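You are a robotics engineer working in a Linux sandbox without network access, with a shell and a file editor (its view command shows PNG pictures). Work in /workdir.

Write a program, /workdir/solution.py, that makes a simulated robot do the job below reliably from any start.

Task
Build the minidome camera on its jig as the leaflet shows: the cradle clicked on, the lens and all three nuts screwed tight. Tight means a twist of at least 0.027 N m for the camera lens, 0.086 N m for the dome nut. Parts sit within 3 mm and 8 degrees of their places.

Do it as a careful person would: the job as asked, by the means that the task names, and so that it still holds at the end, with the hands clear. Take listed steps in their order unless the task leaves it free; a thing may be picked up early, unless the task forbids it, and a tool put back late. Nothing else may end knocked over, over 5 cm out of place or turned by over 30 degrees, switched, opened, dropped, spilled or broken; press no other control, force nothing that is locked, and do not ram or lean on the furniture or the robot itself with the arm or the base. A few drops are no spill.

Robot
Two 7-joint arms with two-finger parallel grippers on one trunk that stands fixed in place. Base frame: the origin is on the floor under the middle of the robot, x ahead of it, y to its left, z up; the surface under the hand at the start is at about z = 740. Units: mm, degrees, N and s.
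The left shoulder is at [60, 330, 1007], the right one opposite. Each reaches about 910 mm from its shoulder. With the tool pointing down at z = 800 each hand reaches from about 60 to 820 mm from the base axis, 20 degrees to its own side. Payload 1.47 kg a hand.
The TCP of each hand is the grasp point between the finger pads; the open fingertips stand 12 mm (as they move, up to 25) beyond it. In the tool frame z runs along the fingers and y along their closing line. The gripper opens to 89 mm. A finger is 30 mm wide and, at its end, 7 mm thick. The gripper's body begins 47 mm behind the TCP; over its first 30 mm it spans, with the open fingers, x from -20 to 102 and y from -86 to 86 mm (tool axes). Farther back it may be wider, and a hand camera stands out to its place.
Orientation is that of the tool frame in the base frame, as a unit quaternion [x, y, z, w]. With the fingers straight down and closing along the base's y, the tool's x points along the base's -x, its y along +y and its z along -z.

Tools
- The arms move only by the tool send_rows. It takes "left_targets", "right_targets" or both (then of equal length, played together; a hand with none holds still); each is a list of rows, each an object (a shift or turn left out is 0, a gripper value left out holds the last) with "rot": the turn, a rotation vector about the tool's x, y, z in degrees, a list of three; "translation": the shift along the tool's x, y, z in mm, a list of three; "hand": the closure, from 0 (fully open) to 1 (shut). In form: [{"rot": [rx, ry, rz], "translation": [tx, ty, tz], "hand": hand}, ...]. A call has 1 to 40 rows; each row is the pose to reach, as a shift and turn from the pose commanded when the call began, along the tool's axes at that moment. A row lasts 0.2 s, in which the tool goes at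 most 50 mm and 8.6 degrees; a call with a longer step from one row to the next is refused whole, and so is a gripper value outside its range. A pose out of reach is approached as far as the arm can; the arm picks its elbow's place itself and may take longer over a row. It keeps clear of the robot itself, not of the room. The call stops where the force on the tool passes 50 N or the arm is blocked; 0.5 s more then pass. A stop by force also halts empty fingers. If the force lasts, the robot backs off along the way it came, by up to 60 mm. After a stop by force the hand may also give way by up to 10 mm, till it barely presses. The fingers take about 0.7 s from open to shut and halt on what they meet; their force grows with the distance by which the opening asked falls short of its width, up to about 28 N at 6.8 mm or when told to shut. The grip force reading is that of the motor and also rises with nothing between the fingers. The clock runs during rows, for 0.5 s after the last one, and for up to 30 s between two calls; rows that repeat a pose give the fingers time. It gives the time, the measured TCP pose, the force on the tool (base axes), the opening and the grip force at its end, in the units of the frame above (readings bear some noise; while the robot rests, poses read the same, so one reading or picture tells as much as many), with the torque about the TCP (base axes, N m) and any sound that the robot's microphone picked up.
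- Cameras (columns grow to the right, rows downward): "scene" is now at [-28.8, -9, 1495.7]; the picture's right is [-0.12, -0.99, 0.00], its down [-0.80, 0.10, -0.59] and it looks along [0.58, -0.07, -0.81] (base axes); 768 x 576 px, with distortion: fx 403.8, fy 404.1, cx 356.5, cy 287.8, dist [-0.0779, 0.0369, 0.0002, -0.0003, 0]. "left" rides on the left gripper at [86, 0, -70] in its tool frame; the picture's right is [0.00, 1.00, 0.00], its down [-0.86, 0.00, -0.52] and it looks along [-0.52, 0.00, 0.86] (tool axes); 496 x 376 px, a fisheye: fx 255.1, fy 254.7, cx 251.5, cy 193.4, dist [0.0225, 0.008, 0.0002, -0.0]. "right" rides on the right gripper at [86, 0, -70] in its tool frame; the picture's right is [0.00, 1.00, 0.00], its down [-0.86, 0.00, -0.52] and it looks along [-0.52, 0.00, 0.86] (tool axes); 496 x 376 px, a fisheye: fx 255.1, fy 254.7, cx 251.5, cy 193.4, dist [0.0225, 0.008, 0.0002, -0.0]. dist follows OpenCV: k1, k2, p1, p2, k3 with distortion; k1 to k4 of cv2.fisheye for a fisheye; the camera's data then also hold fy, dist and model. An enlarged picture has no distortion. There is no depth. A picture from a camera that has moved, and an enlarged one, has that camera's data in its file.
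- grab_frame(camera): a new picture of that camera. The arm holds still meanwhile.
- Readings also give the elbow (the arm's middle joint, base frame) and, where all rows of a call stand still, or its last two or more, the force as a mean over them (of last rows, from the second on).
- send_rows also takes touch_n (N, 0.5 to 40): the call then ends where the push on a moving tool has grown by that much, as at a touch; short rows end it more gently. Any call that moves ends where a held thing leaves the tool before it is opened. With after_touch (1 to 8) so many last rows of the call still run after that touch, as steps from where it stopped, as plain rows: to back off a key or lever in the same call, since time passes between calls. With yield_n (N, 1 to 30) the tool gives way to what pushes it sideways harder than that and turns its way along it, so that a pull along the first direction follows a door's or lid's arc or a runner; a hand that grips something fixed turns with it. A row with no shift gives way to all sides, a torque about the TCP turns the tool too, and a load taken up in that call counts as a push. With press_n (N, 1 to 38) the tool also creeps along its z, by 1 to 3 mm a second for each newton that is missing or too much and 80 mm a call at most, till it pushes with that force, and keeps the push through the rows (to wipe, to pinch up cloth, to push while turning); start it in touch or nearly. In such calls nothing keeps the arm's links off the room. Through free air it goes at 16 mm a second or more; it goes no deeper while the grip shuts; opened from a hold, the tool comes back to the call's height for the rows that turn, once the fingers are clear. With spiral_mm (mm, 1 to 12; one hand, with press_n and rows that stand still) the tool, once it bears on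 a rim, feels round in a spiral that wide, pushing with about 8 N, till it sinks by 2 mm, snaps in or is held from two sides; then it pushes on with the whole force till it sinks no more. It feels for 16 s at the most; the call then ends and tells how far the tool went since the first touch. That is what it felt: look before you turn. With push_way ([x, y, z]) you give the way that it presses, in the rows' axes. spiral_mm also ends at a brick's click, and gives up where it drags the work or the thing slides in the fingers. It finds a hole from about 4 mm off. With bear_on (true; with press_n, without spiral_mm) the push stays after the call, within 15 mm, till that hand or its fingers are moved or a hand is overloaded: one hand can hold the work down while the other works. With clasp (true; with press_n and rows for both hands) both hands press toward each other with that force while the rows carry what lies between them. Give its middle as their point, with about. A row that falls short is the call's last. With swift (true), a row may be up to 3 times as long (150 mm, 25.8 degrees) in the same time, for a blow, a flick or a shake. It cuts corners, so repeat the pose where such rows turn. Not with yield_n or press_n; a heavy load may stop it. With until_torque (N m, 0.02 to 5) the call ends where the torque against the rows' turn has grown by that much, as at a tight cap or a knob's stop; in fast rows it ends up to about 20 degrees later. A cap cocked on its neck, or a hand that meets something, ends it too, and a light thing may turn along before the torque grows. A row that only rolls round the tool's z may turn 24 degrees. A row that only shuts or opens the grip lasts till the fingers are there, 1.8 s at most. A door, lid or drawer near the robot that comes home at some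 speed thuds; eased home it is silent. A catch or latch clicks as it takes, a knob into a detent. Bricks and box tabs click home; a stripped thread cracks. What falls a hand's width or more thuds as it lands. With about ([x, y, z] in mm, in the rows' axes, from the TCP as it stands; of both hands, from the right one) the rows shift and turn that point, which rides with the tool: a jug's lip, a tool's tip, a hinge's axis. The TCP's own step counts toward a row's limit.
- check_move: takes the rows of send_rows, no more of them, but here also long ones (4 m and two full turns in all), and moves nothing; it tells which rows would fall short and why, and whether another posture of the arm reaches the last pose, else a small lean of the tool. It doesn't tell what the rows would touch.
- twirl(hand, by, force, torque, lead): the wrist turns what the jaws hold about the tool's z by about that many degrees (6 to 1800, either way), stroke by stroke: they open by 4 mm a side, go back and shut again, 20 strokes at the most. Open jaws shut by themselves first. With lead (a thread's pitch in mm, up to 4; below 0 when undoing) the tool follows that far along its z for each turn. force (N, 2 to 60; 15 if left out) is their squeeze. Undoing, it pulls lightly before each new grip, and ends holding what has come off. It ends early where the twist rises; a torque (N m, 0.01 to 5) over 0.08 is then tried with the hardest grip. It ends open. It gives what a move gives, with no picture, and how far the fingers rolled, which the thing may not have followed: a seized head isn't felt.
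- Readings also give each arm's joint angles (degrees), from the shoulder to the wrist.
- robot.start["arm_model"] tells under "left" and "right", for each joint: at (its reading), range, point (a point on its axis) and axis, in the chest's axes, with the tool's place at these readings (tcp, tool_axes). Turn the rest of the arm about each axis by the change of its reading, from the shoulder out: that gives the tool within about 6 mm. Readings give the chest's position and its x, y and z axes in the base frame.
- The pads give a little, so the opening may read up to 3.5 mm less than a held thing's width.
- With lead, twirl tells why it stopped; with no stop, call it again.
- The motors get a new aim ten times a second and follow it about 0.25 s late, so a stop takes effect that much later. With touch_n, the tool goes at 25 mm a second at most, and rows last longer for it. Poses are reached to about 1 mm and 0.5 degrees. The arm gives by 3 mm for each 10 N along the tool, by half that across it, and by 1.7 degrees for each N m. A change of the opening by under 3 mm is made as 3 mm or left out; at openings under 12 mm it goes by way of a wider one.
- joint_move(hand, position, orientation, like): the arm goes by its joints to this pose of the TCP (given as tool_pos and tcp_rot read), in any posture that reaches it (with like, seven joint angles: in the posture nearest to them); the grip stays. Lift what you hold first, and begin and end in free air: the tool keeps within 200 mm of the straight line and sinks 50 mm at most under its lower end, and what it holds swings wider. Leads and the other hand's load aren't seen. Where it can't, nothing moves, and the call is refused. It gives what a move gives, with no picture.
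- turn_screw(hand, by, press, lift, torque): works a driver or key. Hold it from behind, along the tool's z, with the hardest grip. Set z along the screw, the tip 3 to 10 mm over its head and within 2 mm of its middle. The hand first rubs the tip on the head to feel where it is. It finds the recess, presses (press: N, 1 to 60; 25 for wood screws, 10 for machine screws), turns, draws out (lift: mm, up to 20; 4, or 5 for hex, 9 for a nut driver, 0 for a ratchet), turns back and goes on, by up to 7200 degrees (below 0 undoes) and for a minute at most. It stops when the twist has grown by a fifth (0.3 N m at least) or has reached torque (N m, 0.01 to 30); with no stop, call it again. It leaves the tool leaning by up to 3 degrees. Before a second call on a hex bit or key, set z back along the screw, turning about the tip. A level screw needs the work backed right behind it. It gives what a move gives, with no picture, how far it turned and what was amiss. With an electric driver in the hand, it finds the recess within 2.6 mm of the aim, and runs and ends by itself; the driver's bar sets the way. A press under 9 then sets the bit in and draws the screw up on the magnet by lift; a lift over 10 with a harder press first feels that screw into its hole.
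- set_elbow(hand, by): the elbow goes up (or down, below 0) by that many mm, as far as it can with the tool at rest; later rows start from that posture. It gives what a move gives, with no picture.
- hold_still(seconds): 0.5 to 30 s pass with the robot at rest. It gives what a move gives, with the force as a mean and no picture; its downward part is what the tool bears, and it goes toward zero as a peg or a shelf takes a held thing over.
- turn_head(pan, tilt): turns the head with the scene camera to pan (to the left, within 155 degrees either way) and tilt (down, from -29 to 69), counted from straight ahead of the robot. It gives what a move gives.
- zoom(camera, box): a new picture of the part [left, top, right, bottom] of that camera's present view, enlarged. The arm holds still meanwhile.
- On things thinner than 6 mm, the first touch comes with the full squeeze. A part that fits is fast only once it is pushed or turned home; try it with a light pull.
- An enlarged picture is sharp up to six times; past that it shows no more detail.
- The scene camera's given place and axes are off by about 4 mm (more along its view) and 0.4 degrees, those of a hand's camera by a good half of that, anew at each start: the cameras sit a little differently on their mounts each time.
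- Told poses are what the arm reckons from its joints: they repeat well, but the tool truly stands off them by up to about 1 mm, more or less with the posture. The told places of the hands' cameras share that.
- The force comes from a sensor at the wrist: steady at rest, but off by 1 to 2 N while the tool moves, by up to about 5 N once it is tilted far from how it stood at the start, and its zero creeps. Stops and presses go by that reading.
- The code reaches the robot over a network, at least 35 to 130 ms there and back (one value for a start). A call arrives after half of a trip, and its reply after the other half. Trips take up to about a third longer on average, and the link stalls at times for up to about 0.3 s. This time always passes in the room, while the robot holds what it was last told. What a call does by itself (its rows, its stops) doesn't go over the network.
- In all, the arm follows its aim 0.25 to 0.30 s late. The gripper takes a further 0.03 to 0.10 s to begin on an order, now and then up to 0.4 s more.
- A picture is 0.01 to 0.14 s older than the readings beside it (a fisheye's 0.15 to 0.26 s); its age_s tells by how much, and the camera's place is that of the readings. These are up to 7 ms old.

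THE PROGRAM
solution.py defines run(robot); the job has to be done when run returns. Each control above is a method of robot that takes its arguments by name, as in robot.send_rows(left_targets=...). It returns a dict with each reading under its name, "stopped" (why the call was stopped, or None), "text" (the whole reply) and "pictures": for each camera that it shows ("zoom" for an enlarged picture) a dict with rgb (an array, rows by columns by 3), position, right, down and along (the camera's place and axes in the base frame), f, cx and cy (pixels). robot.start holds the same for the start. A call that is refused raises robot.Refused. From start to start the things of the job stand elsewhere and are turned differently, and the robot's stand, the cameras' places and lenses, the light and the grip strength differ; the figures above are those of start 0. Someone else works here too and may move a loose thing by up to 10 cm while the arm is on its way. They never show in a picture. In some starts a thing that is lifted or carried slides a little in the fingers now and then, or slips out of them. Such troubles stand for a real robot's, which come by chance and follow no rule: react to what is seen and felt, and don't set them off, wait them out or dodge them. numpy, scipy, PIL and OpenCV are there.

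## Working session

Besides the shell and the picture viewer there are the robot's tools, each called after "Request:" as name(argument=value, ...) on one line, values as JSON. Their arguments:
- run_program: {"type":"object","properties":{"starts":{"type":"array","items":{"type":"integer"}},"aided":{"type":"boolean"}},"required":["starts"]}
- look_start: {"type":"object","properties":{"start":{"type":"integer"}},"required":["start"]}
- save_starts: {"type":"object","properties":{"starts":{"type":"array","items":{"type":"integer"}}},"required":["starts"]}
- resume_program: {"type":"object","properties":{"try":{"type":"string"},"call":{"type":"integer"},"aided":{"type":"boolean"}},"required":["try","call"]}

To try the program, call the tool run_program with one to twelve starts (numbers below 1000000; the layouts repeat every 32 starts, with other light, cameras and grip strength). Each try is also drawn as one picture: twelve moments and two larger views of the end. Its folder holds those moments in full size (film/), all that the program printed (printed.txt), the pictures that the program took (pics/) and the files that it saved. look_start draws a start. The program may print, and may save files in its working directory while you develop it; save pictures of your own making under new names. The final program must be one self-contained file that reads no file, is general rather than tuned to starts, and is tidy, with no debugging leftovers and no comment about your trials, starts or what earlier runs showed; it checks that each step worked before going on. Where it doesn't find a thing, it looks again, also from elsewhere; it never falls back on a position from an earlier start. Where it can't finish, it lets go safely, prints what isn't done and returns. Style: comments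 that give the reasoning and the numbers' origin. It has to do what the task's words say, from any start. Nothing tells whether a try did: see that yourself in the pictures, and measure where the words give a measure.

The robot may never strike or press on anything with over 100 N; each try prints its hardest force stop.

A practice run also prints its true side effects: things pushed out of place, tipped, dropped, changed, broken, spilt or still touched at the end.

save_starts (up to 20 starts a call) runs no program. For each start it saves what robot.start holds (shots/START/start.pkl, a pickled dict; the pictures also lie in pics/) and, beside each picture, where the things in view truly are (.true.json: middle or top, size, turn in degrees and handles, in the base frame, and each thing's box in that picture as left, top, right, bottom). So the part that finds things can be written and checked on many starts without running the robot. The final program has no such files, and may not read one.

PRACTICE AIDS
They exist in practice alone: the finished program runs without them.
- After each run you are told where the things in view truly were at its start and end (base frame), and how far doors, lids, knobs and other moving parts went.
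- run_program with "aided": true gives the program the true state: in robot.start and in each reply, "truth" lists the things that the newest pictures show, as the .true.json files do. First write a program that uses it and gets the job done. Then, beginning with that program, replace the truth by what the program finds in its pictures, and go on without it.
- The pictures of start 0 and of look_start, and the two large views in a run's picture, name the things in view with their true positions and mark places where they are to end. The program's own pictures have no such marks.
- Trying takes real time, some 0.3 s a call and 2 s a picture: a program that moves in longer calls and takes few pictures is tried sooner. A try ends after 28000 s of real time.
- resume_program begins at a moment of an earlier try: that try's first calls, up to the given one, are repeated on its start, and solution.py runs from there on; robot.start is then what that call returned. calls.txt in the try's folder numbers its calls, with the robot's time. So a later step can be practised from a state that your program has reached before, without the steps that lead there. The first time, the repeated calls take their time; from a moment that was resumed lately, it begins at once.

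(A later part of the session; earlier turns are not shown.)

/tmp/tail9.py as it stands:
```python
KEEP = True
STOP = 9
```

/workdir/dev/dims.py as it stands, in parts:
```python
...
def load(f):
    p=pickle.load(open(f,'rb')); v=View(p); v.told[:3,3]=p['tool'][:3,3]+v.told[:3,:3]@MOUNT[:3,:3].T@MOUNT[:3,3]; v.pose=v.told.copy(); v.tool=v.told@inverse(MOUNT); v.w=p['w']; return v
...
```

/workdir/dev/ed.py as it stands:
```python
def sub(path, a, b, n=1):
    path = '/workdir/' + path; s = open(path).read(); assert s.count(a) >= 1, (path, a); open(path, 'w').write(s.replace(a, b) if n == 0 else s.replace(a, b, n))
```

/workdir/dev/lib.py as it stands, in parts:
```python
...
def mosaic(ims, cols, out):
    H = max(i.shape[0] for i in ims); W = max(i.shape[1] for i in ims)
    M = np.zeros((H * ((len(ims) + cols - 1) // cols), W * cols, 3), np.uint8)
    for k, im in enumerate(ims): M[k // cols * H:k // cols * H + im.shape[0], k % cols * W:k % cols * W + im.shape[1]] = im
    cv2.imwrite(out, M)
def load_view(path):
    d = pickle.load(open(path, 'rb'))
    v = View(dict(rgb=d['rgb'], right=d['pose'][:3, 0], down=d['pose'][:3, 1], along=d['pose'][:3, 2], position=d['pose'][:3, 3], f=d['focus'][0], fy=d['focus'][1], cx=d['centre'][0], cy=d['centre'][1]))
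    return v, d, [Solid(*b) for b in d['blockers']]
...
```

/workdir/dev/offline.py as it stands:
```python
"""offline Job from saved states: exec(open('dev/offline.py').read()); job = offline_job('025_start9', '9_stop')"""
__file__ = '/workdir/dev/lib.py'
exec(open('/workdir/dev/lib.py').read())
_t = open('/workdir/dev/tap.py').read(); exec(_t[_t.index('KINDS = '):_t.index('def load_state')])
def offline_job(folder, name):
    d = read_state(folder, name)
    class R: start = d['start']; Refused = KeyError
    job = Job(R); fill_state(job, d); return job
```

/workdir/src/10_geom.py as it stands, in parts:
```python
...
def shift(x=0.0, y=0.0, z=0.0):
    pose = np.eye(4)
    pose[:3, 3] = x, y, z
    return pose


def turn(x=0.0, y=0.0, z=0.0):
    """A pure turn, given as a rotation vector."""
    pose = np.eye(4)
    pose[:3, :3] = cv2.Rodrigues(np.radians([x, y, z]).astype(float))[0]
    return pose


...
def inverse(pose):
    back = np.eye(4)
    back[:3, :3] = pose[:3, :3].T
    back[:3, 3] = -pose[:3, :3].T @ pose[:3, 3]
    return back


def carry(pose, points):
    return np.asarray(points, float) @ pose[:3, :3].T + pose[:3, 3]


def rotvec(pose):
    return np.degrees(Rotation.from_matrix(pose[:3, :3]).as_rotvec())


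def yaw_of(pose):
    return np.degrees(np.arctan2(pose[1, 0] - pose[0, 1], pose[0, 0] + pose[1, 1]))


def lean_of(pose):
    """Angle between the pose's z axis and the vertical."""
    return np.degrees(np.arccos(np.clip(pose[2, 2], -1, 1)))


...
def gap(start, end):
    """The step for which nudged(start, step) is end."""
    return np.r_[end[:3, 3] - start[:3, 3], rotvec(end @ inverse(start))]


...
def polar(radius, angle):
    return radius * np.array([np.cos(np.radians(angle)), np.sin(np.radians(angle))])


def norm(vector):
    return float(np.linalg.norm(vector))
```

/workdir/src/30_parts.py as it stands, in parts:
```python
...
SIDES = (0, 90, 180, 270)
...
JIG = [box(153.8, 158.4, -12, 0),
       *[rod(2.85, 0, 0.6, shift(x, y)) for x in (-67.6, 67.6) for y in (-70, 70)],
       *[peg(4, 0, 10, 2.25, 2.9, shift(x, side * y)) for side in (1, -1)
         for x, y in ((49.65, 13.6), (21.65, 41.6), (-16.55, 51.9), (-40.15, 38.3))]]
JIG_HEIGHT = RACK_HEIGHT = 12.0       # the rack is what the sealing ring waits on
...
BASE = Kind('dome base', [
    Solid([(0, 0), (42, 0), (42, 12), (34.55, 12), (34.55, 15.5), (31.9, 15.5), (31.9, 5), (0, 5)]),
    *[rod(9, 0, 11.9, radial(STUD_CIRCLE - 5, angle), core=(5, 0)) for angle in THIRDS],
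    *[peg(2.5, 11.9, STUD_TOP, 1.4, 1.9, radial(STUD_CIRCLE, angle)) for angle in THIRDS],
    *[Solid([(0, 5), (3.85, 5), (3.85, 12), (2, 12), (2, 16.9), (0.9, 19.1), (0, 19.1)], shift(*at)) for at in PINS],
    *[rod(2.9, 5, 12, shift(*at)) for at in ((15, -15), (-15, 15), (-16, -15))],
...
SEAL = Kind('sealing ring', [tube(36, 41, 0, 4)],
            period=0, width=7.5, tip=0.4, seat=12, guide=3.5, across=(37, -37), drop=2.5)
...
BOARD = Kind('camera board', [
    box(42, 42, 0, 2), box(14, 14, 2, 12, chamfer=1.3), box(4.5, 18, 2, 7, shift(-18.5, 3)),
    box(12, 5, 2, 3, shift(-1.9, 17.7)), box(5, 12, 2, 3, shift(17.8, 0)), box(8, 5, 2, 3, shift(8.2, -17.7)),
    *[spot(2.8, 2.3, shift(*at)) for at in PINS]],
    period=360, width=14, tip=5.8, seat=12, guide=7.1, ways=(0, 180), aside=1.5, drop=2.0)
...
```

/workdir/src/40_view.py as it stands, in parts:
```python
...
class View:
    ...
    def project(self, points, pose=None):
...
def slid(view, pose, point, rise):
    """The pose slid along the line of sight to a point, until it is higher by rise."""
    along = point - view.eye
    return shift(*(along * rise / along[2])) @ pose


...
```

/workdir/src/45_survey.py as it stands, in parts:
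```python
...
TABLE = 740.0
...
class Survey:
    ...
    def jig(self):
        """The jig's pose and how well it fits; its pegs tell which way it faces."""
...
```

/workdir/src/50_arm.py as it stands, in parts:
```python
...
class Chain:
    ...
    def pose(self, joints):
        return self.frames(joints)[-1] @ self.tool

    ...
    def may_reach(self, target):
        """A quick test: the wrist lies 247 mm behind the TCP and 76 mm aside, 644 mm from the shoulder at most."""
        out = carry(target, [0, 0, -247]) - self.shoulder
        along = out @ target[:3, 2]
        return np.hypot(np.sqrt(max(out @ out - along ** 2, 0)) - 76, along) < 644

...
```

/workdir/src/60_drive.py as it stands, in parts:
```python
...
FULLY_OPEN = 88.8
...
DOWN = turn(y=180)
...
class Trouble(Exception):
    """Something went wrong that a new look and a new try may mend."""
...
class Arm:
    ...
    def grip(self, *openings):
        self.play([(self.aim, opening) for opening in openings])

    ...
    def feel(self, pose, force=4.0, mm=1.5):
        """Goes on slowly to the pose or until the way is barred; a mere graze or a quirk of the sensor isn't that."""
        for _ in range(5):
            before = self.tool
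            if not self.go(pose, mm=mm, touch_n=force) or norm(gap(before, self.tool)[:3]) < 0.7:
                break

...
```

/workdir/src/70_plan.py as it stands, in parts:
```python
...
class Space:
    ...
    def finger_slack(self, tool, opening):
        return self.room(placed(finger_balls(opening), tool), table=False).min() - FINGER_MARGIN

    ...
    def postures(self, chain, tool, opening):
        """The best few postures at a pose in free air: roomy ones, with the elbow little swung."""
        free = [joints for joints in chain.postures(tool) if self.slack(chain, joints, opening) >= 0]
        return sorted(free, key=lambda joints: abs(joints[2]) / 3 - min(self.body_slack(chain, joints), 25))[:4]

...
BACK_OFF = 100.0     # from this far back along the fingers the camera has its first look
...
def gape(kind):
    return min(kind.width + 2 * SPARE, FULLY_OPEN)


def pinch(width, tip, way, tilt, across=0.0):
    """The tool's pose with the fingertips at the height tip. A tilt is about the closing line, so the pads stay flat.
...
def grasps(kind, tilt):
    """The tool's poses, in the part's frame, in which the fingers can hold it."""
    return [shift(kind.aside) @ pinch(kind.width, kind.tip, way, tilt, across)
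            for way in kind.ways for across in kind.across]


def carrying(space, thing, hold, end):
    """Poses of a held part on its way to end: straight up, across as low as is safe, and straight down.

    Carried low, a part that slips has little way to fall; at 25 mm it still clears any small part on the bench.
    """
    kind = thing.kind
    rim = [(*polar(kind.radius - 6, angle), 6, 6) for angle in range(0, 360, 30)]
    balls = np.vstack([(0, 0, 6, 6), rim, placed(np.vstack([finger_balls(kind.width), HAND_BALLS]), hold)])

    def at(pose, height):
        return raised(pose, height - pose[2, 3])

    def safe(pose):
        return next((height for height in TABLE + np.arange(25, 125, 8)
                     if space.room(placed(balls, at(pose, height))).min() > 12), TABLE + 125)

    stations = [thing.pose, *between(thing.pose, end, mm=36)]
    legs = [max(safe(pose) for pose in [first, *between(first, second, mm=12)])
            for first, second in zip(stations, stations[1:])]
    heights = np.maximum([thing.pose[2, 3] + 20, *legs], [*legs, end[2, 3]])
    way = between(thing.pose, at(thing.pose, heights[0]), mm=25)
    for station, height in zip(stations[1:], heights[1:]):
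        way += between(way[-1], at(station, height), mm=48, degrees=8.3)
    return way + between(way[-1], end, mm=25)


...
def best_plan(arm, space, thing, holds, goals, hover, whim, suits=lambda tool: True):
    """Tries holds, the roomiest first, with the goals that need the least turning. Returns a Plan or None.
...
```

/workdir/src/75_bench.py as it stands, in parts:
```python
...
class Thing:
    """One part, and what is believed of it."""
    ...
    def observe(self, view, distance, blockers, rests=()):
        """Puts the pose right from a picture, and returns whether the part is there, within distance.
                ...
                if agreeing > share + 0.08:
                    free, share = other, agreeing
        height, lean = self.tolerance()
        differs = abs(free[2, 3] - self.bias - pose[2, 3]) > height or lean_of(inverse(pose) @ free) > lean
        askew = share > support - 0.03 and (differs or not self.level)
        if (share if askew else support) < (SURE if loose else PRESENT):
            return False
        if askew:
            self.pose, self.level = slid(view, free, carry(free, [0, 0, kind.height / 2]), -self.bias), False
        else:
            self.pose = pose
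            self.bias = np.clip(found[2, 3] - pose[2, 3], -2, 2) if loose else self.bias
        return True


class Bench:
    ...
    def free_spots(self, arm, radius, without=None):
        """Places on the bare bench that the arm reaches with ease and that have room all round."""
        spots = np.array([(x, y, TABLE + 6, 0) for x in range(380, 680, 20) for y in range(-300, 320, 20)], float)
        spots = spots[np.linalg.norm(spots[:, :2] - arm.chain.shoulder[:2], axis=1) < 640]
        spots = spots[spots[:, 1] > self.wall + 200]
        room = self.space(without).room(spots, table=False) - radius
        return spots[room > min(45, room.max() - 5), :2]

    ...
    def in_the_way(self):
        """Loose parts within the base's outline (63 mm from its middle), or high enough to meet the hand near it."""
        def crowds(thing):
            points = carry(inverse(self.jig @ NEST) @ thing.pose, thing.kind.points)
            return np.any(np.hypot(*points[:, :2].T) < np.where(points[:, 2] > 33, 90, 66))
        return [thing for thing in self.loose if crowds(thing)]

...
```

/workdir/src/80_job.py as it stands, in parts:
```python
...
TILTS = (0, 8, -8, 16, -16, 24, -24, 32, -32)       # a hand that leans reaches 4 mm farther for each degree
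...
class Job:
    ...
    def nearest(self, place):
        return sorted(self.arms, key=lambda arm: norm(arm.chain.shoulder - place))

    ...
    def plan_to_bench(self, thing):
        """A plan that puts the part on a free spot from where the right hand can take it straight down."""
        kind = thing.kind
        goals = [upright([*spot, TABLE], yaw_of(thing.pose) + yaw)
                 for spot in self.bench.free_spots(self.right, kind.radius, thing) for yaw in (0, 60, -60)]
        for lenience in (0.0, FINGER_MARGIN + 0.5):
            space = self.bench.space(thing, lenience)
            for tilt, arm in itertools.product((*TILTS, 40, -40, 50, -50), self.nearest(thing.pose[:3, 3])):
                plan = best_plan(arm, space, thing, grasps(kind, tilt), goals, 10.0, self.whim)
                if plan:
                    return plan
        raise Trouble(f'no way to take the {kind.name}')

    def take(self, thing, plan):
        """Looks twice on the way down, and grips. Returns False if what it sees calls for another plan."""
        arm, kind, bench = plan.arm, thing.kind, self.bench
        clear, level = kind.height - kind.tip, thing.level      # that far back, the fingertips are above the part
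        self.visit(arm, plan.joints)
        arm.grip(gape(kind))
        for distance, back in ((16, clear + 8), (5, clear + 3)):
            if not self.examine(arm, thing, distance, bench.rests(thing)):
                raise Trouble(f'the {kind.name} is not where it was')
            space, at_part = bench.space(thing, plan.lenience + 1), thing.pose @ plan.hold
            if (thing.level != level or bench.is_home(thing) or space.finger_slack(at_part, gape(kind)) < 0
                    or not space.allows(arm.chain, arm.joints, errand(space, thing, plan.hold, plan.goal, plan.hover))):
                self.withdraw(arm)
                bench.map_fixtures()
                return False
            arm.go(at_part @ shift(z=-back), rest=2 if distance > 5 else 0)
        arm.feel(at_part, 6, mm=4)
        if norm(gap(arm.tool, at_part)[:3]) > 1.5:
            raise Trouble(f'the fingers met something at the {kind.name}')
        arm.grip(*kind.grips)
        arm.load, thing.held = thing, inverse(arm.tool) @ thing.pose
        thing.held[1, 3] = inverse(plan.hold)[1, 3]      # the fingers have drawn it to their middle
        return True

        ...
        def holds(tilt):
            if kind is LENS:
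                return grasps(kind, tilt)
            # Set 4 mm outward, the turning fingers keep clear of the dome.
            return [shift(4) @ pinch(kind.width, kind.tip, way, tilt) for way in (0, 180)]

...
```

```bash
cd /workdir && cat dev/lib.py | head -60; cat > /tmp/t5.py <<'E'
exec(open('dev/offline.py').read())
job = offline_job('025_start5', '0_base')
b = job.bench
print([(t.kind.name, t.pose[:3,3].round(1), t.level) for t in b.in_the_way()])
thing = b.in_the_way()[0]
print(b.jig[:3,3], yaw_of(b.jig), yaw_of(thing.pose))
space = b.space(thing, 2.5)
for tilt in (0, 8,-8, 16, -16, 24, -24):
    for hold in grasps(thing.kind, tilt):
        tool = thing.pose @ hold
        print(tilt, round(space.finger_slack(tool, gape(thing.kind)),1), job.right.chain.may_reach(tool), len(space.postures(job.right.chain, tool @ shift(z=-BACK_OFF), FULLY_OPEN)))
print(b.free_spots(job.right, thing.kind.radius, thing))
E
python3 /tmp/t5.py
```

```text
import glob, pickle, os, time, json
from scipy.optimize import least_squares
_here = os.path.dirname(os.path.abspath(__file__))
for _f in sorted(glob.glob(_here + '/../src/[0-9]*.py')): exec(compile(open(_f).read(), _f, 'exec'))
np.set_printoptions(precision=2, suppress=True, linewidth=170)
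def draw(view, items, k=1):
    im = cv2.resize(view.rgb[:, :, ::-1], None, fx=k, fy=k, interpolation=cv2.INTER_CUBIC)
    for solids, pose, blockers in items:
        t = Trace(view, solids, pose, blockers)
        if not len(t.points): continue
        t.match(pose, 1.5)
        for p, w, o in zip(t.pixels, t.weight, t.offset):
            cv2.circle(im, tuple(np.round(((p + .5) * k - .5) * 16).astype(int)), 14, (0, 255, 0) if w > 0 and abs(o) < 1.2 else (0, 0, 255), -1, cv2.LINE_AA, 4)
    return im
def mosaic(ims, cols, out):
    H = max(i.shape[0] for i in ims); W = max(i.shape[1] for i in ims)
    M = np.zeros((H * ((len(ims) + cols - 1) // cols), W * cols, 3), np.uint8)
    for k, im in enumerate(ims): M[k // cols * H:k // cols * H + im.shape[0], k % cols * W:k % cols * W + im.shape[1]] = im
    cv2.imwrite(out, M)
def load_view(path):
    d = pickle.load(open(path, 'rb'))
    v = View(dict(rgb=d['rgb'], right=d['pose'][:3, 0], down=d['pose'][:3, 1], along=d['pose'][:3, 2], position=d['pose'][:3, 3], f=d['focus'][0], fy=d['focus'][1], cx=d['centre'][0], cy=d['centre'][1]))
    return v, d, [Solid(*b) for b in d['blockers']]
SHAPES = {(k.name.split()[-1] if k is not INFRARED else 'ir'): k.solids for k in ORDER}; SHAPES['jig'] = JIG
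[('camera board', array([665.6, -66. , 752. ]), True)]
[649.93 -89.33 752.  ] -0.06306915932519823 -28.410922538934887
0 -3.6 True 4
0 -3.6 True 4
8 -2.0 True 4
8 -3.5 True 4
-8 -3.5 True 4
-8 -2.0 True 4
16 -1.5 True 0
16 -3.4 True 4
-16 -3.4 True 4
-16 -1.5 True 0
24 -2.8 False 0
24 -2.7 True 4
-24 -2.7 True 4
-24 -2.8 False 0
[[ 380. -220.]
 [ 380. -200.]
 [ 380. -180.]
 [ 380. -160.]
 [ 380. -140.]
 [ 380. -120.]
 [ 380. -100.]
 [ 380.  -80.]
 [ 380.  -60.]
 [ 380.  -40.]
 [ 380.  -20.]
 [ 380.  180.]
 [ 380.  200.]
 [ 380.  220.]
 [ 400. -220.]
 [ 400. -200.]
 [ 400. -180.]
 [ 400. -160.]
 [ 400. -140.]
 [ 400. -120.]
 [ 400. -100.]
 [ 400.  -80.]
 [ 400.  -60.]
 [ 400.  -40.]
 [ 400.  -20.]
 [ 400.  180.]
 [ 400.  200.]
 [ 420. -200.]
 [ 420. -180.]
 [ 420. -160.]
 [ 420. -140.]
 [ 420. -120.]
 [ 420. -100.]
 [ 420.  -80.]
 [ 420.  -60.]
 [ 420.  -40.]
 [ 420.  -20.]
 [ 420.  160.]
 [ 420.  180.]
 [ 440. -200.]
 [ 440. -180.]
 [ 440. -160.]
 [ 440. -140.]
 [ 440. -120.]
 [ 440. -100.]
 [ 440.  -80.]
 [ 440.  -60.]
 [ 440.  -40.]
 [ 440.  -20.]
 [ 440.    0.]
 [ 440.  160.]
 [ 440.  180.]
 [ 460. -140.]
 [ 460. -120.]
 [ 460. -100.]
 [ 460.  -80.]
 [ 460.  -60.]
 [ 460.  -40.]
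 [ 460.  -20.]
 [ 460.    0.]
 [ 460.   20.]
 [ 460.   40.]
 [ 460.  120.]
 [ 460.  140.]
 [ 460.  160.]
 [ 480. -140.]
 [ 480. -120.]
 [ 480. -100.]
 [ 480.  -80.]
 [ 480.  -60.]
 [ 480.  -40.]
 [ 480.  -20.]
 [ 480.    0.]
 [ 480.   20.]
 [ 480.   40.]
 [ 480.   60.]
 [ 480.   80.]
 [ 480.  100.]
 [ 480.  120.]
 [ 480.  140.]
 [ 500.   20.]
 [ 500.   40.]
 [ 500.   60.]
 [ 500.   80.]
 [ 500.  100.]
 [ 500.  120.]
 [ 520.   60.]
 [ 520.   80.]
 [ 520.  100.]
 [ 540.   60.]
 [ 540.   80.]]
```

View /workdir/runs/025_start5/o048.jpg

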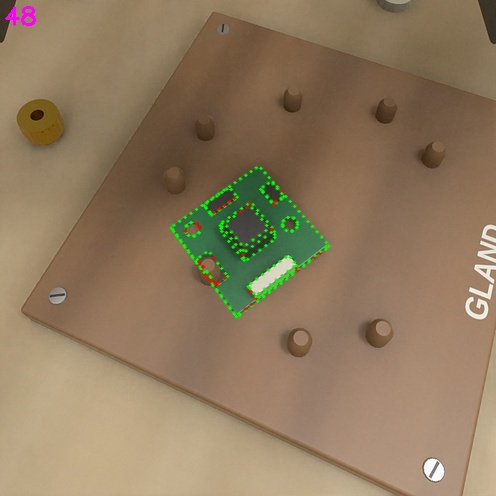

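```bash
cd /workdir && cat > /tmp/t5.py <<'E'
exec(open('dev/offline.py').read())
job = offline_job('025_start5', '0_base')
ims=[]
for n in (48,63,78,93):
    v,d,bl = load_view('runs/025_start5/v%03d_board.pkl'%n)
    p = v.project(carry(d['at'], [-3,-12,2]))[0].astype(int)
    im = v.rgb[max(p[1]-70,0):p[1]+70, max(p[0]-70,0):p[0]+70, ::-1]
    ims.append(cv2.resize(np.ascontiguousarray(im[::-1,::-1]), (480,480), interpolation=cv2.INTER_CUBIC))
    print(n, [carry(inverse(d['at']) @ job.bench.jig, [s.at[0,3], s.at[1,3], 5]) for s in JIG[5:] if norm(carry(inverse(d['at']) @ job.bench.jig, [s.at[0,3], s.at[1,3], 5]))<30], rotvec(turn(z=-yaw_of(d['at'])) @ d['at']))
mosaic(ims, 2, 'pics/a.png')
E
python3 /tmp/t5.py; python3 - <<'E'
import json,glob
for s in range(16):
    for f in glob.glob('/workdir/shots/%d/pics/*scene*.true.json'%s)[:1]:
        d=json.load(open(f))
        d = d if isinstance(d,list) else d.get('things',d)
        for t in d:
            if 'board' in t['name'] or 'jig' in t['name']: print(s, {k:v for k,v in t.items() if k!='box'})
E
```

```text
48 [array([-3.22, 19.02,  5.95])] [-4.29  0.75 -0.  ]
63 [array([-1.83, 18.06,  7.74])] [-3.96 -1.01  0.  ]
78 [array([-1.47, 20.2 , 10.1 ])] [-4.84  0.53 -0.  ]
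93 [array([-3.06, 19.  ,  5.62])] [-4.3   0.74  0.  ]
0 {'name': 'camera board', 'centre': [607.0, 177.0, 746.0], 'size': [42.0, 42.0, 12.0], 'yaw': -30.0, 'tilt': 0, 'foot_top_z': [740.0, 752.0]}
1 {'name': 'camera board', 'centre': [621.0, 213.0, 746.0], 'size': [42.0, 42.0, 12.0], 'yaw': 15.0, 'tilt': 0, 'foot_top_z': [740.0, 752.0]}
2 {'name': 'camera board', 'centre': [649.0, 291.0, 746.0], 'size': [42.0, 42.0, 12.0], 'yaw': -125.0, 'tilt': 0, 'foot_top_z': [740.0, 752.0]}
3 {'name': 'camera board', 'centre': [727.0, 242.0, 746.0], 'size': [42.0, 42.0, 12.0], 'yaw': -41.0, 'tilt': 0, 'foot_top_z': [740.0, 752.0]}
4 {'name': 'camera board', 'centre': [601.0, 299.0, 746.0], 'size': [42.0, 42.0, 12.0], 'yaw': 20.0, 'tilt': 0, 'foot_top_z': [740.0, 752.0]}
5 {'name': 'camera board', 'centre': [665.0, -66.0, 758.0], 'size': [42.0, 42.0, 12.0], 'yaw': -120.0, 'tilt': 5, 'foot_top_z': [751.0, 766.0]}
6 {'name': 'camera board', 'centre': [498.0, 400.0, 746.0], 'size': [42.0, 42.0, 12.0], 'yaw': 37.0, 'tilt': 0, 'foot_top_z': [740.0, 752.0]}
7 {'name': 'camera board', 'centre': [657.0, 143.0, 746.0], 'size': [42.0, 42.0, 12.0], 'yaw': -162.0, 'tilt': 0, 'foot_top_z': [740.0, 752.0]}
8 {'name': 'camera board', 'centre': [786.0, -145.0, 746.0], 'size': [42.0, 42.0, 12.0], 'yaw': -24.0, 'tilt': 0, 'foot_top_z': [740.0, 752.0]}
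9 {'name': 'camera board', 'centre': [638.0, 239.0, 746.0], 'size': [42.0, 42.0, 12.0], 'yaw': 103.0, 'tilt': 0, 'foot_top_z': [740.0, 752.0]}
10 {'name': 'camera board', 'centre': [743.0, -32.0, 754.0], 'size': [42.0, 42.0, 12.0], 'yaw': 27.0, 'tilt': 17, 'foot_top_z': [740.0, 767.0]}
11 {'name': 'camera board', 'centre': [364.0, 342.0, 746.0], 'size': [42.0, 42.0, 12.0], 'yaw': 88.0, 'tilt': 0, 'foot_top_z': [740.0, 752.0]}
12 {'name': 'camera board', 'centre': [541.0, 216.0, 746.0], 'size': [42.0, 42.0, 12.0], 'yaw': 100.0, 'tilt': 0, 'foot_top_z': [740.0, 752.0]}
13 {'name': 'camera board', 'centre': [640.0, 147.0, 746.0], 'size': [42.0, 42.0, 12.0], 'yaw': 22.0, 'tilt': 0, 'foot_top_z': [740.0, 752.0]}
14 {'name': 'camera board', 'centre': [695.0, 259.0, 746.0], 'size': [42.0, 42.0, 12.0], 'yaw': 92.0, 'tilt': 0, 'foot_top_z': [740.0, 752.0]}
15 {'name': 'camera board', 'centre': [625.0, 176.0, 746.0], 'size': [42.0, 42.0, 12.0], 'yaw': -74.0, 'tilt': 0, 'foot_top_z': [740.0, 752.0]}
```

View /workdir/pics/a.png

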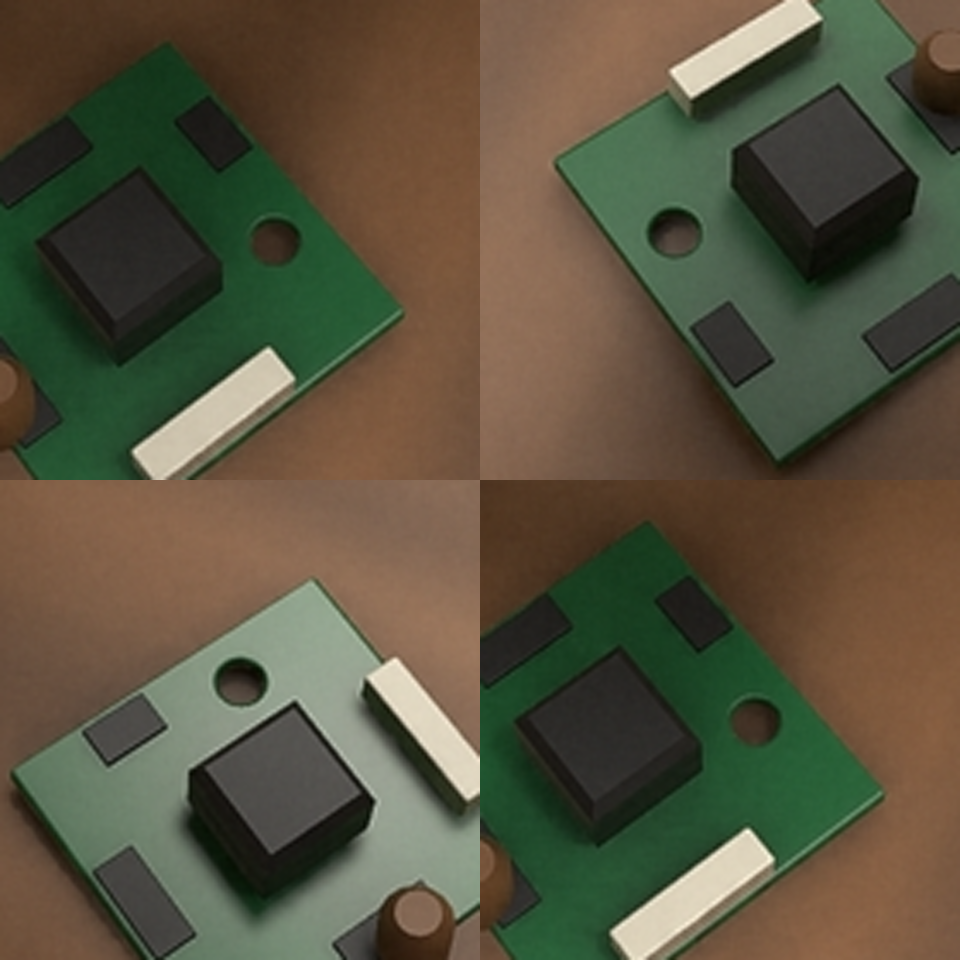

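```bash
cd /workdir && cat dev/ed.py && cat > /tmp/e.py <<'E'
exec(open('dev/ed.py').read())
sub('src/70_plan.py', '''def carrying(''', '''def makeshifts(kind, tilt):
    """More such poses, good enough to get a part out of a tight spot: higher up, or with an end of the pads."""
    if kind in (BASE, SEAL):
        return grasps(kind, tilt)
    return [shift(*polar(end, way)) @ pinch(kind.width, kind.tip + 1.7, way, tilt)
            for end in ((0,) if tilt else (0, 8, -8)) for way in (SIDES if kind is BOARD else kind.ways)]


def carrying(''')
sub('src/80_job.py', '''            for tilt, arm in itertools.product((*TILTS, 40, -40, 50, -50), self.nearest(thing.pose[:3, 3])):
                plan = best_plan(arm, space, thing, grasps(kind, tilt), goals, 10.0, self.whim)
''', '''            for tilt, holds, arm in itertools.product((*TILTS, 40, -40, 50, -50), (grasps, makeshifts),
                                                      self.nearest(thing.pose[:3, 3])):
                plan = best_plan(arm, space, thing, holds(kind, tilt), goals, 10.0, self.whim)
''')
sub('src/80_job.py', '''        if norm(gap(arm.tool, at_part)[:3]) > 1.5:
            raise Trouble(f'the fingers met something at the {kind.name}')
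        arm.grip(*kind.grips)''', '''        if norm(gap(arm.tool, at_part)[:3]) > (1.5 if level else 3.5):
            raise Trouble(f'the fingers met something at the {kind.name}')
        arm.grip(*kind.grips)''')
sub('src/75_bench.py', '''            self.pose, self.level = slid(view, free, carry(free, [0, 0, kind.height / 2]), -self.bias), False
''', '''            # A part that seems to hover over the bench or the jig, or to be sunk in, in truth lies on it.
            short = TABLE + np.array([0, JIG_HEIGHT]) - carry(free, kind.points)[:, 2].min()
            rise = min(short, key=abs) if loose and np.abs(short).min() < 4 else -self.bias
            self.pose, self.level = slid(view, free, carry(free, [0, 0, kind.height / 2]), rise), False
''')
E
python3 /tmp/e.py; cat > /tmp/t5.py <<'E'
exec(open('dev/offline.py').read())
job = offline_job('025_start5', '0_base')
b = job.bench
thing = b.in_the_way()[0]
t0=time.time(); p = job.plan_to_bench(thing); print(p.arm.side, rotvec(p.hold@DOWN), p.hold[:3,3], p.goal[:3,3], p.lenience, time.time()-t0)
for n in (48,63,78,93,108,123,138):
    v,d,bl = load_view('runs/025_start5/v%03d_board.pkl'%n)
    t = Thing(BOARD, d['before'], level=d['level']); ok = t.observe(v, d['distance'], bl, d['rests']); print(n, ok, t.pose[:3,3], lean_of(t.pose))
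    thing.pose = t.pose
    t0=time.time(); p = job.plan_to_bench(thing); print('   ', p.arm.side, rotvec(p.hold@DOWN), p.hold[:3,3], p.goal[:3,3], p.lenience, time.time()-t0)
E
python3 /tmp/t5.py
```

```text
def sub(path, a, b, n=1):
    path = '/workdir/' + path; s = open(path).read(); assert s.count(a) >= 1, (path, a); open(path, 'w').write(s.replace(a, b) if n == 0 else s.replace(a, b, n))
right [ -0.  -0. -90.] [ 0.    0.   32.71] [540.  60. 740.] 0.0 0.0647115707397461
48 True [664.42 -65.58 753.83] 4.3530568048590785
    right [ -0.  -0. -90.] [-0.   -8.   32.71] [540.  60. 740.] 0.0 0.06029820442199707
63 True [664.59 -66.1  753.8 ] 4.0904336174577685
    right [ -0.  -0. -90.] [-0.   -8.   32.71] [540.  60. 740.] 0.0 0.05935263633728027
78 True [662.34 -66.63 748.63] 4.873812053176732
    right [ -0.  -0. -90.] [-0.   -8.   32.71] [540.  60. 740.] 0.0 0.05958151817321777
93 True [664.36 -65.61 753.83] 4.364610492616865
    right [ -0.  -0. -90.] [-0.   -8.   32.71] [540.  60. 740.] 0.0 0.06409049034118652
108 True [664.45 -66.07 753.81] 4.178067886738037
    right [ -0.  -0. -90.] [-0.   -8.   32.71] [540.  60. 740.] 0.0 0.05760526657104492
123 True [663.14 -66.25 750.39] 5.141236551024767
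    right [ -0.  -0. -90.] [-0.   -8.   32.71] [540.  60. 740.] 0.0 0.06398129463195801
138 True [662.28 -66.71 748.61] 4.968477608577492
    right [ -0.  -0. -90.] [-0.   -8.   32.71] [540.  60. 740.] 0.0 0.06368732452392578
```

```bash
cd /workdir && cat > /tmp/e.py <<'E'
exec(open('dev/ed.py').read())
sub('src/80_job.py', '''        arm.feel(at_part, 6, mm=4)
        if norm(gap(arm.tool, at_part)[:3]) > (1.5 if level else 3.5):''', '''        # The height of a part that lies askew is less sure, so the fingers feel a little deeper for it.
        arm.feel(at_part @ shift(z=0 if level else 1.5), 6, mm=4)
        if norm(gap(arm.tool, at_part)[:3]) > (1.5 if level else 3.5):''')
E
python3 /tmp/e.py; printf 'KEEP = True\nSTOP = 3\n' > /tmp/tail3.py; printf 'KEEP = True\nSTOP = 9\n' > /tmp/tail9.py; python3 dev/build.py dev/tap.py /tmp/tail3.py
```

```text
2006 lines
```

Request:
run_program(starts=[5,10])

```text
start 5: the program ran to its end; ended at 299 s after 224 calls; force stops 0; side effects: none; picture: runs/026_start5/film.png
truly, at the start (base frame, mm): dome base middle [503.0, 317.0, 756.0], turned -5.0 degrees; blue sealing ring middle [748.0, 101.0, 754.0], turned -90.0 degrees; camera board middle [665.0, -66.0, 758.0], turned -120.0 degrees; sensor block middle [379.0, 78.0, 750.0], turned -92.0 degrees; infrared ring middle [677.0, -370.0, 744.0], turned 120.0 degrees; lens hood middle [456.0, -346.0, 745.0], turned 19.0 degrees; dome cover middle [689.0, -269.0, 768.0], turned -88.0 degrees; sensor cradle middle [622.0, 160.0, 749.0], turned 160.0 degrees; camera lens middle [427.0, -297.0, 749.0], turned -110.0 degrees; dome nut middle [593.0, -443.0, 747.0], turned 131.0 degrees; dome nut middle [769.0, -81.0, 747.0], turned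 -152.0 degrees; dome nut middle [804.0, -173.0, 747.0], turned -64.0 degrees; yellow network plug middle [661.0, 376.0, 746.0], turned -90.0 degrees
truly, at the end (base frame, mm): dome base middle [503.0, 317.0, 756.0], turned -5.0 degrees; blue sealing ring middle [748.0, 101.0, 754.0], turned -90.0 degrees; camera board middle [665.0, -66.0, 758.0], turned -120.0 degrees; sensor block middle [379.0, 78.0, 750.0], turned -92.0 degrees; infrared ring middle [677.0, -370.0, 744.0], turned 120.0 degrees; lens hood middle [456.0, -346.0, 745.0], turned 19.0 degrees; dome cover middle [689.0, -269.0, 768.0], turned -88.0 degrees; sensor cradle middle [622.0, 160.0, 749.0], turned 160.0 degrees; camera lens middle [427.0, -297.0, 749.0], turned -110.0 degrees; dome nut middle [593.0, -443.0, 747.0], turned 131.0 degrees; dome nut middle [769.0, -81.0, 747.0], turned -152.0 degrees; dome nut middle [804.0, -173.0, 747.0], turned -64.0 degrees
00   270s r turn_head {'pan': -8.0, 'tilt': 50} -> [350.0, -305.0, 1180.5] F[-0.4, -0.3, 0.5] Tz-0.010 w5.9/0 
   stock base(501,318) cover(679,-271) ring(749,102) board(665,-66) ir(677,-373) nut(592,-446) nut(806,-174) nut(770,-81) cradle(622,161) block(376,79) hood(455,-348) lens(424,-299)  wall -535
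   plan right tilt 0 0.1s yaw -118 -> -118 goal [540.  60. 740.] [ 24.  43.  -0.  69.   0.  68. -38.] 
  210   283s r joint_move  dq 0 -> [665.8, -65.9, 884.6] F[-0.4, -0.8, 0.3] Tz-0.010 w5.9/0 
  211   284s r 1 rows hand 0.68  -> [665.5, -66.2, 884.4] F[-0.2, -0.8, 0.4] Tz-0.020 w28.1/0 
      see 212 board loose ok ASKEW 5.1 [664.44 -65.48 754.11] moved [-0.8   0.68  2.11 -2.05] | L 0.68 z-1.4 F 0.84 z-1.0 l5.1 | 0.4s
   plan right tilt 0 0.1s yaw -120 -> -120 goal [540.  60. 740.] [ 25.  49.  -0.  56.  -2.  79. -35.] 
  213   286s r joint_move  dq 1 -> [668.1, -62.9, 887.0] F[-0.5, -0.3, 0.1] Tz-0.010 w28.1/0 
  214   287s r 1 rows hand 0.68  -> [667.9, -63.0, 886.9] F[-0.2, -0.4, 0.0] Tz-0.010 w28.1/0 
      see 215 board loose ok ASKEW 5.3 [664.55 -65.71 754.03] moved [ 0.11 -0.23 -0.08  0.37] | L 0.87 z-3.6 F 0.85 z-3.9 l1.1 | 0.4s
  216   289s r 4 rows  -> [662.2, -69.0, 801.1] F[-0.1, -0.8, 0.6] Tz-0.020 w28.1/0 
      see 217 board loose ok ASKEW 4.4 [664.91 -65.56 753.68] moved [ 0.36  0.15 -0.35  0.01] | L 0.70 z-3.0 F 0.76 z-1.8 l0.9 | 0.4s
  218   290s r 1 rows  -> [662.2, -69.0, 796.3] F[-0.1, -0.2, 0.1] Tz0.000 w28.1/0 
  219   291s r 4 rows {'touch_n': 6} -> [661.9, -70.3, 785.3] F[-0.1, -0.6, 0.1] Tz0.000 w28.1/0 
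  220   293s r 3 rows hand 1.00  -> [661.7, -70.2, 785.3] F[0.4, -0.2, 0.1] Tz0.000 w14.0/27 
  221   294s r 10 rows  -> [634.0, -43.6, 811.6] F[-0.3, -0.5, -0.3] Tz0.000 w0.0/23 stopped in row 4 (right hand): the held thing left the tool; the commanded pose is now the measured one
Trouble: stopped in row 4 (right hand): the held thing left the tool; the commanded pose is now the measured one
Stopped: no further way to try
  222   295s r 1 rows hand 0.93  -> [633.5, -43.3, 811.7] F[-0.3, -0.5, 0.2] Tz-0.010 w5.9/0 
  223   296s r 2 rows  -> [634.2, -43.4, 864.9] F[-0.6, -0.2, 0.1] Tz0.000 w5.9/0 
  224   299s r joint_move  dq 1 -> [349.6, -305.2, 1179.8] F[-0.2, -0.3, 0.3] Tz0.000 w5.9/0 
Not done: the dome base, the sealing ring, the camera board, the sensor cradle, the sensor block, the camera lens, the infrared ring, the lens hood, the dome cover, the dome nut, the dome nut, the dome nut, tightening the nuts
END t 299 real 345

start 10: the program ran to its end; ended at 192 s after 118 calls; force stops 0; side effects: none; picture: runs/026_start10/film.png
truly, at the start (base frame, mm): dome base middle [508.0, 143.0, 756.0], turned 18.0 degrees; blue sealing ring middle [748.0, 151.0, 754.0], turned -90.0 degrees; camera board middle [743.0, -32.0, 754.0], turned 27.0 degrees; sensor block middle [678.0, 217.0, 750.0], turned 3.0 degrees; infrared ring middle [430.0, -352.0, 744.0], turned 138.0 degrees; lens hood middle [781.0, -255.0, 745.0], turned -130.0 degrees; dome cover middle [655.0, -227.0, 768.0], turned 1.0 degrees; sensor cradle middle [547.0, 332.0, 749.0], turned -52.0 degrees; camera lens middle [411.0, -133.0, 749.0], turned 109.0 degrees; dome nut middle [478.0, -106.0, 747.0], turned 130.0 degrees; dome nut middle [770.0, -120.0, 747.0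], turned 49.0 degrees; dome nut middle [756.0, -159.0, 747.0], turned -125.0 degrees; yellow network plug middle [661.0, 426.0, 746.0], turned -90.0 degrees; green power plug middle [660.0, 491.0, 746.0], turned -90.0 degrees
truly, at the end (base frame, mm): dome base middle [651.0, -39.0, 768.0], turned -90.0 degrees; blue sealing ring middle [648.0, -39.0, 766.0], turned -90.0 degrees; camera board middle [648.0, -39.0, 770.0], turned -90.0 degrees; sensor block middle [678.0, 217.0, 750.0], turned 3.0 degrees; infrared ring middle [430.0, -352.0, 744.0], turned 138.0 degrees; lens hood middle [781.0, -255.0, 745.0], turned -130.0 degrees; dome cover middle [655.0, -227.0, 768.0], turned 1.0 degrees; sensor cradle middle [547.0, 332.0, 749.0], turned -52.0 degrees; camera lens middle [411.0, -133.0, 749.0], turned 109.0 degrees; dome nut middle [478.0, -106.0, 747.0], turned 130.0 degrees; dome nut middle [770.0, -120.0, 747.0], turned 49.0 degrees; dome nut middle [756.0, -159.0, 747.0], turned -125.0 degrees
 stopped in row 3 (right hand): TOUCH
      lowered to -0.9
   98   161s r 1 rows hand 0.68  -> [479.5, -19.5, 773.5] F[-0.1, 0.2, 1.5] Tz-0.020 w28.0/0 
   99   163s r 4 rows  -> [479.6, -19.6, 794.6] F[0.1, 0.5, 1.2] Tz-0.040 w28.0/0 
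  100   164s r 2 rows  -> [479.6, -19.5, 865.8] F[0.2, 0.3, 1.6] Tz-0.020 w28.0/0 
   plan right tilt 0 0.1s yaw -64 -> 180 goal [647.73 -38.66 764.  ] [ 37.  16.  -0. 113.   0.  51. -79.] 
  101   167s r joint_move  dq 1 -> [479.2, -19.2, 870.8] F[0.0, -0.3, 0.2] Tz0.010 w28.0/0 
  102   168s r 1 rows hand 0.68  -> [479.2, -18.9, 871.0] F[0.2, 0.0, 0.0] Tz0.010 w28.0/0 
      see 103 board loose ok [483.55 -24.08 740.  ] moved [ 3.55 -4.08  0.    0.98] | L 0.88 z-0.5 F 0.89 z+0.1 l1.2 | 0.4s
  104   170s r 4 rows  -> [482.3, -22.8, 784.9] F[0.2, 0.0, 0.1] Tz0.010 w28.0/0 
      see 105 board loose ok [483.65 -24.5  740.  ] moved [ 0.1  -0.42  0.   -0.04] | L 0.84 z-0.2 F 0.86 z-0.3 l0.6 | 0.4s
  106   171s r 1 rows  -> [482.6, -22.8, 780.0] F[0.1, 0.1, 0.0] Tz0.010 w28.0/0 
  107   173s r 4 rows {'touch_n': 6} -> [482.8, -23.5, 771.3] F[0.2, 0.3, 0.0] Tz0.010 w28.0/0 
  108   174s r 3 rows hand 1.00  -> [482.8, -23.4, 771.5] F[0.3, 0.1, 0.1] Tz0.010 w14.0/25 
  109   179s r 20 rows  -> [648.8, -38.8, 817.0] F[0.0, -0.1, -0.3] Tz0.010 w14.0/26 
      see 110 board held ok [647.02 -39.06 785.5 ] moved [-0.39 -0.21  0.    0.28] | L 0.69 z-0.8 F 0.69 z-1.0 l0.7 S 0.71 z-0.2 l0.4 | 1.1s
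      sight 110 base [647.93 -38.88 752.  ] moved [ 0.19 -0.22  0.25] rise 0.60 sup 0.86
  111   182s r 3 rows  -> [649.9, -38.7, 805.3] F[0.2, -0.2, -0.1] Tz0.010 w14.0/26 
  112   184s r 7 rows {'touch_n': 4.0} -> [649.6, -38.9, 797.1] F[0.3, -0.1, -0.1] Tz0.010 w14.0/26 
      lowered to 1.6
  113   185s r 1 rows hand 0.68  -> [649.6, -38.9, 797.2] F[0.1, -0.1, 0.1] Tz0.000 w28.0/0 
  114   187s r 4 rows  -> [649.5, -38.8, 818.7] F[-0.1, 0.1, 0.1] Tz0.000 w28.0/0 
      see 115 board set ok [648.18 -38.99 764.  ] moved [ 0.25 -0.1   0.   -0.09] | L 0.78 z-1.4 F 0.83 z-0.2 l1.3 | 0.5s
  116   188s r 2 rows  -> [649.6, -38.6, 864.8] F[0.1, -0.2, -0.2] Tz0.000 w28.0/0 
  117   190s r 1 rows hand 0.62  -> [649.9, -38.7, 865.2] F[0.0, -0.2, -0.1] Tz0.000 w33.9/0 
  118   192s r joint_move  dq 1 -> [350.0, -305.0, 1180.1] F[0.5, -0.1, 0.2] Tz0.010 w33.9/0 
Not done: the sensor cradle, the sensor block, the camera lens, the infrared ring, the lens hood, the dome cover, the dome nut, the dome nut, the dome nut, tightening the nuts
END t 192 real 210
```

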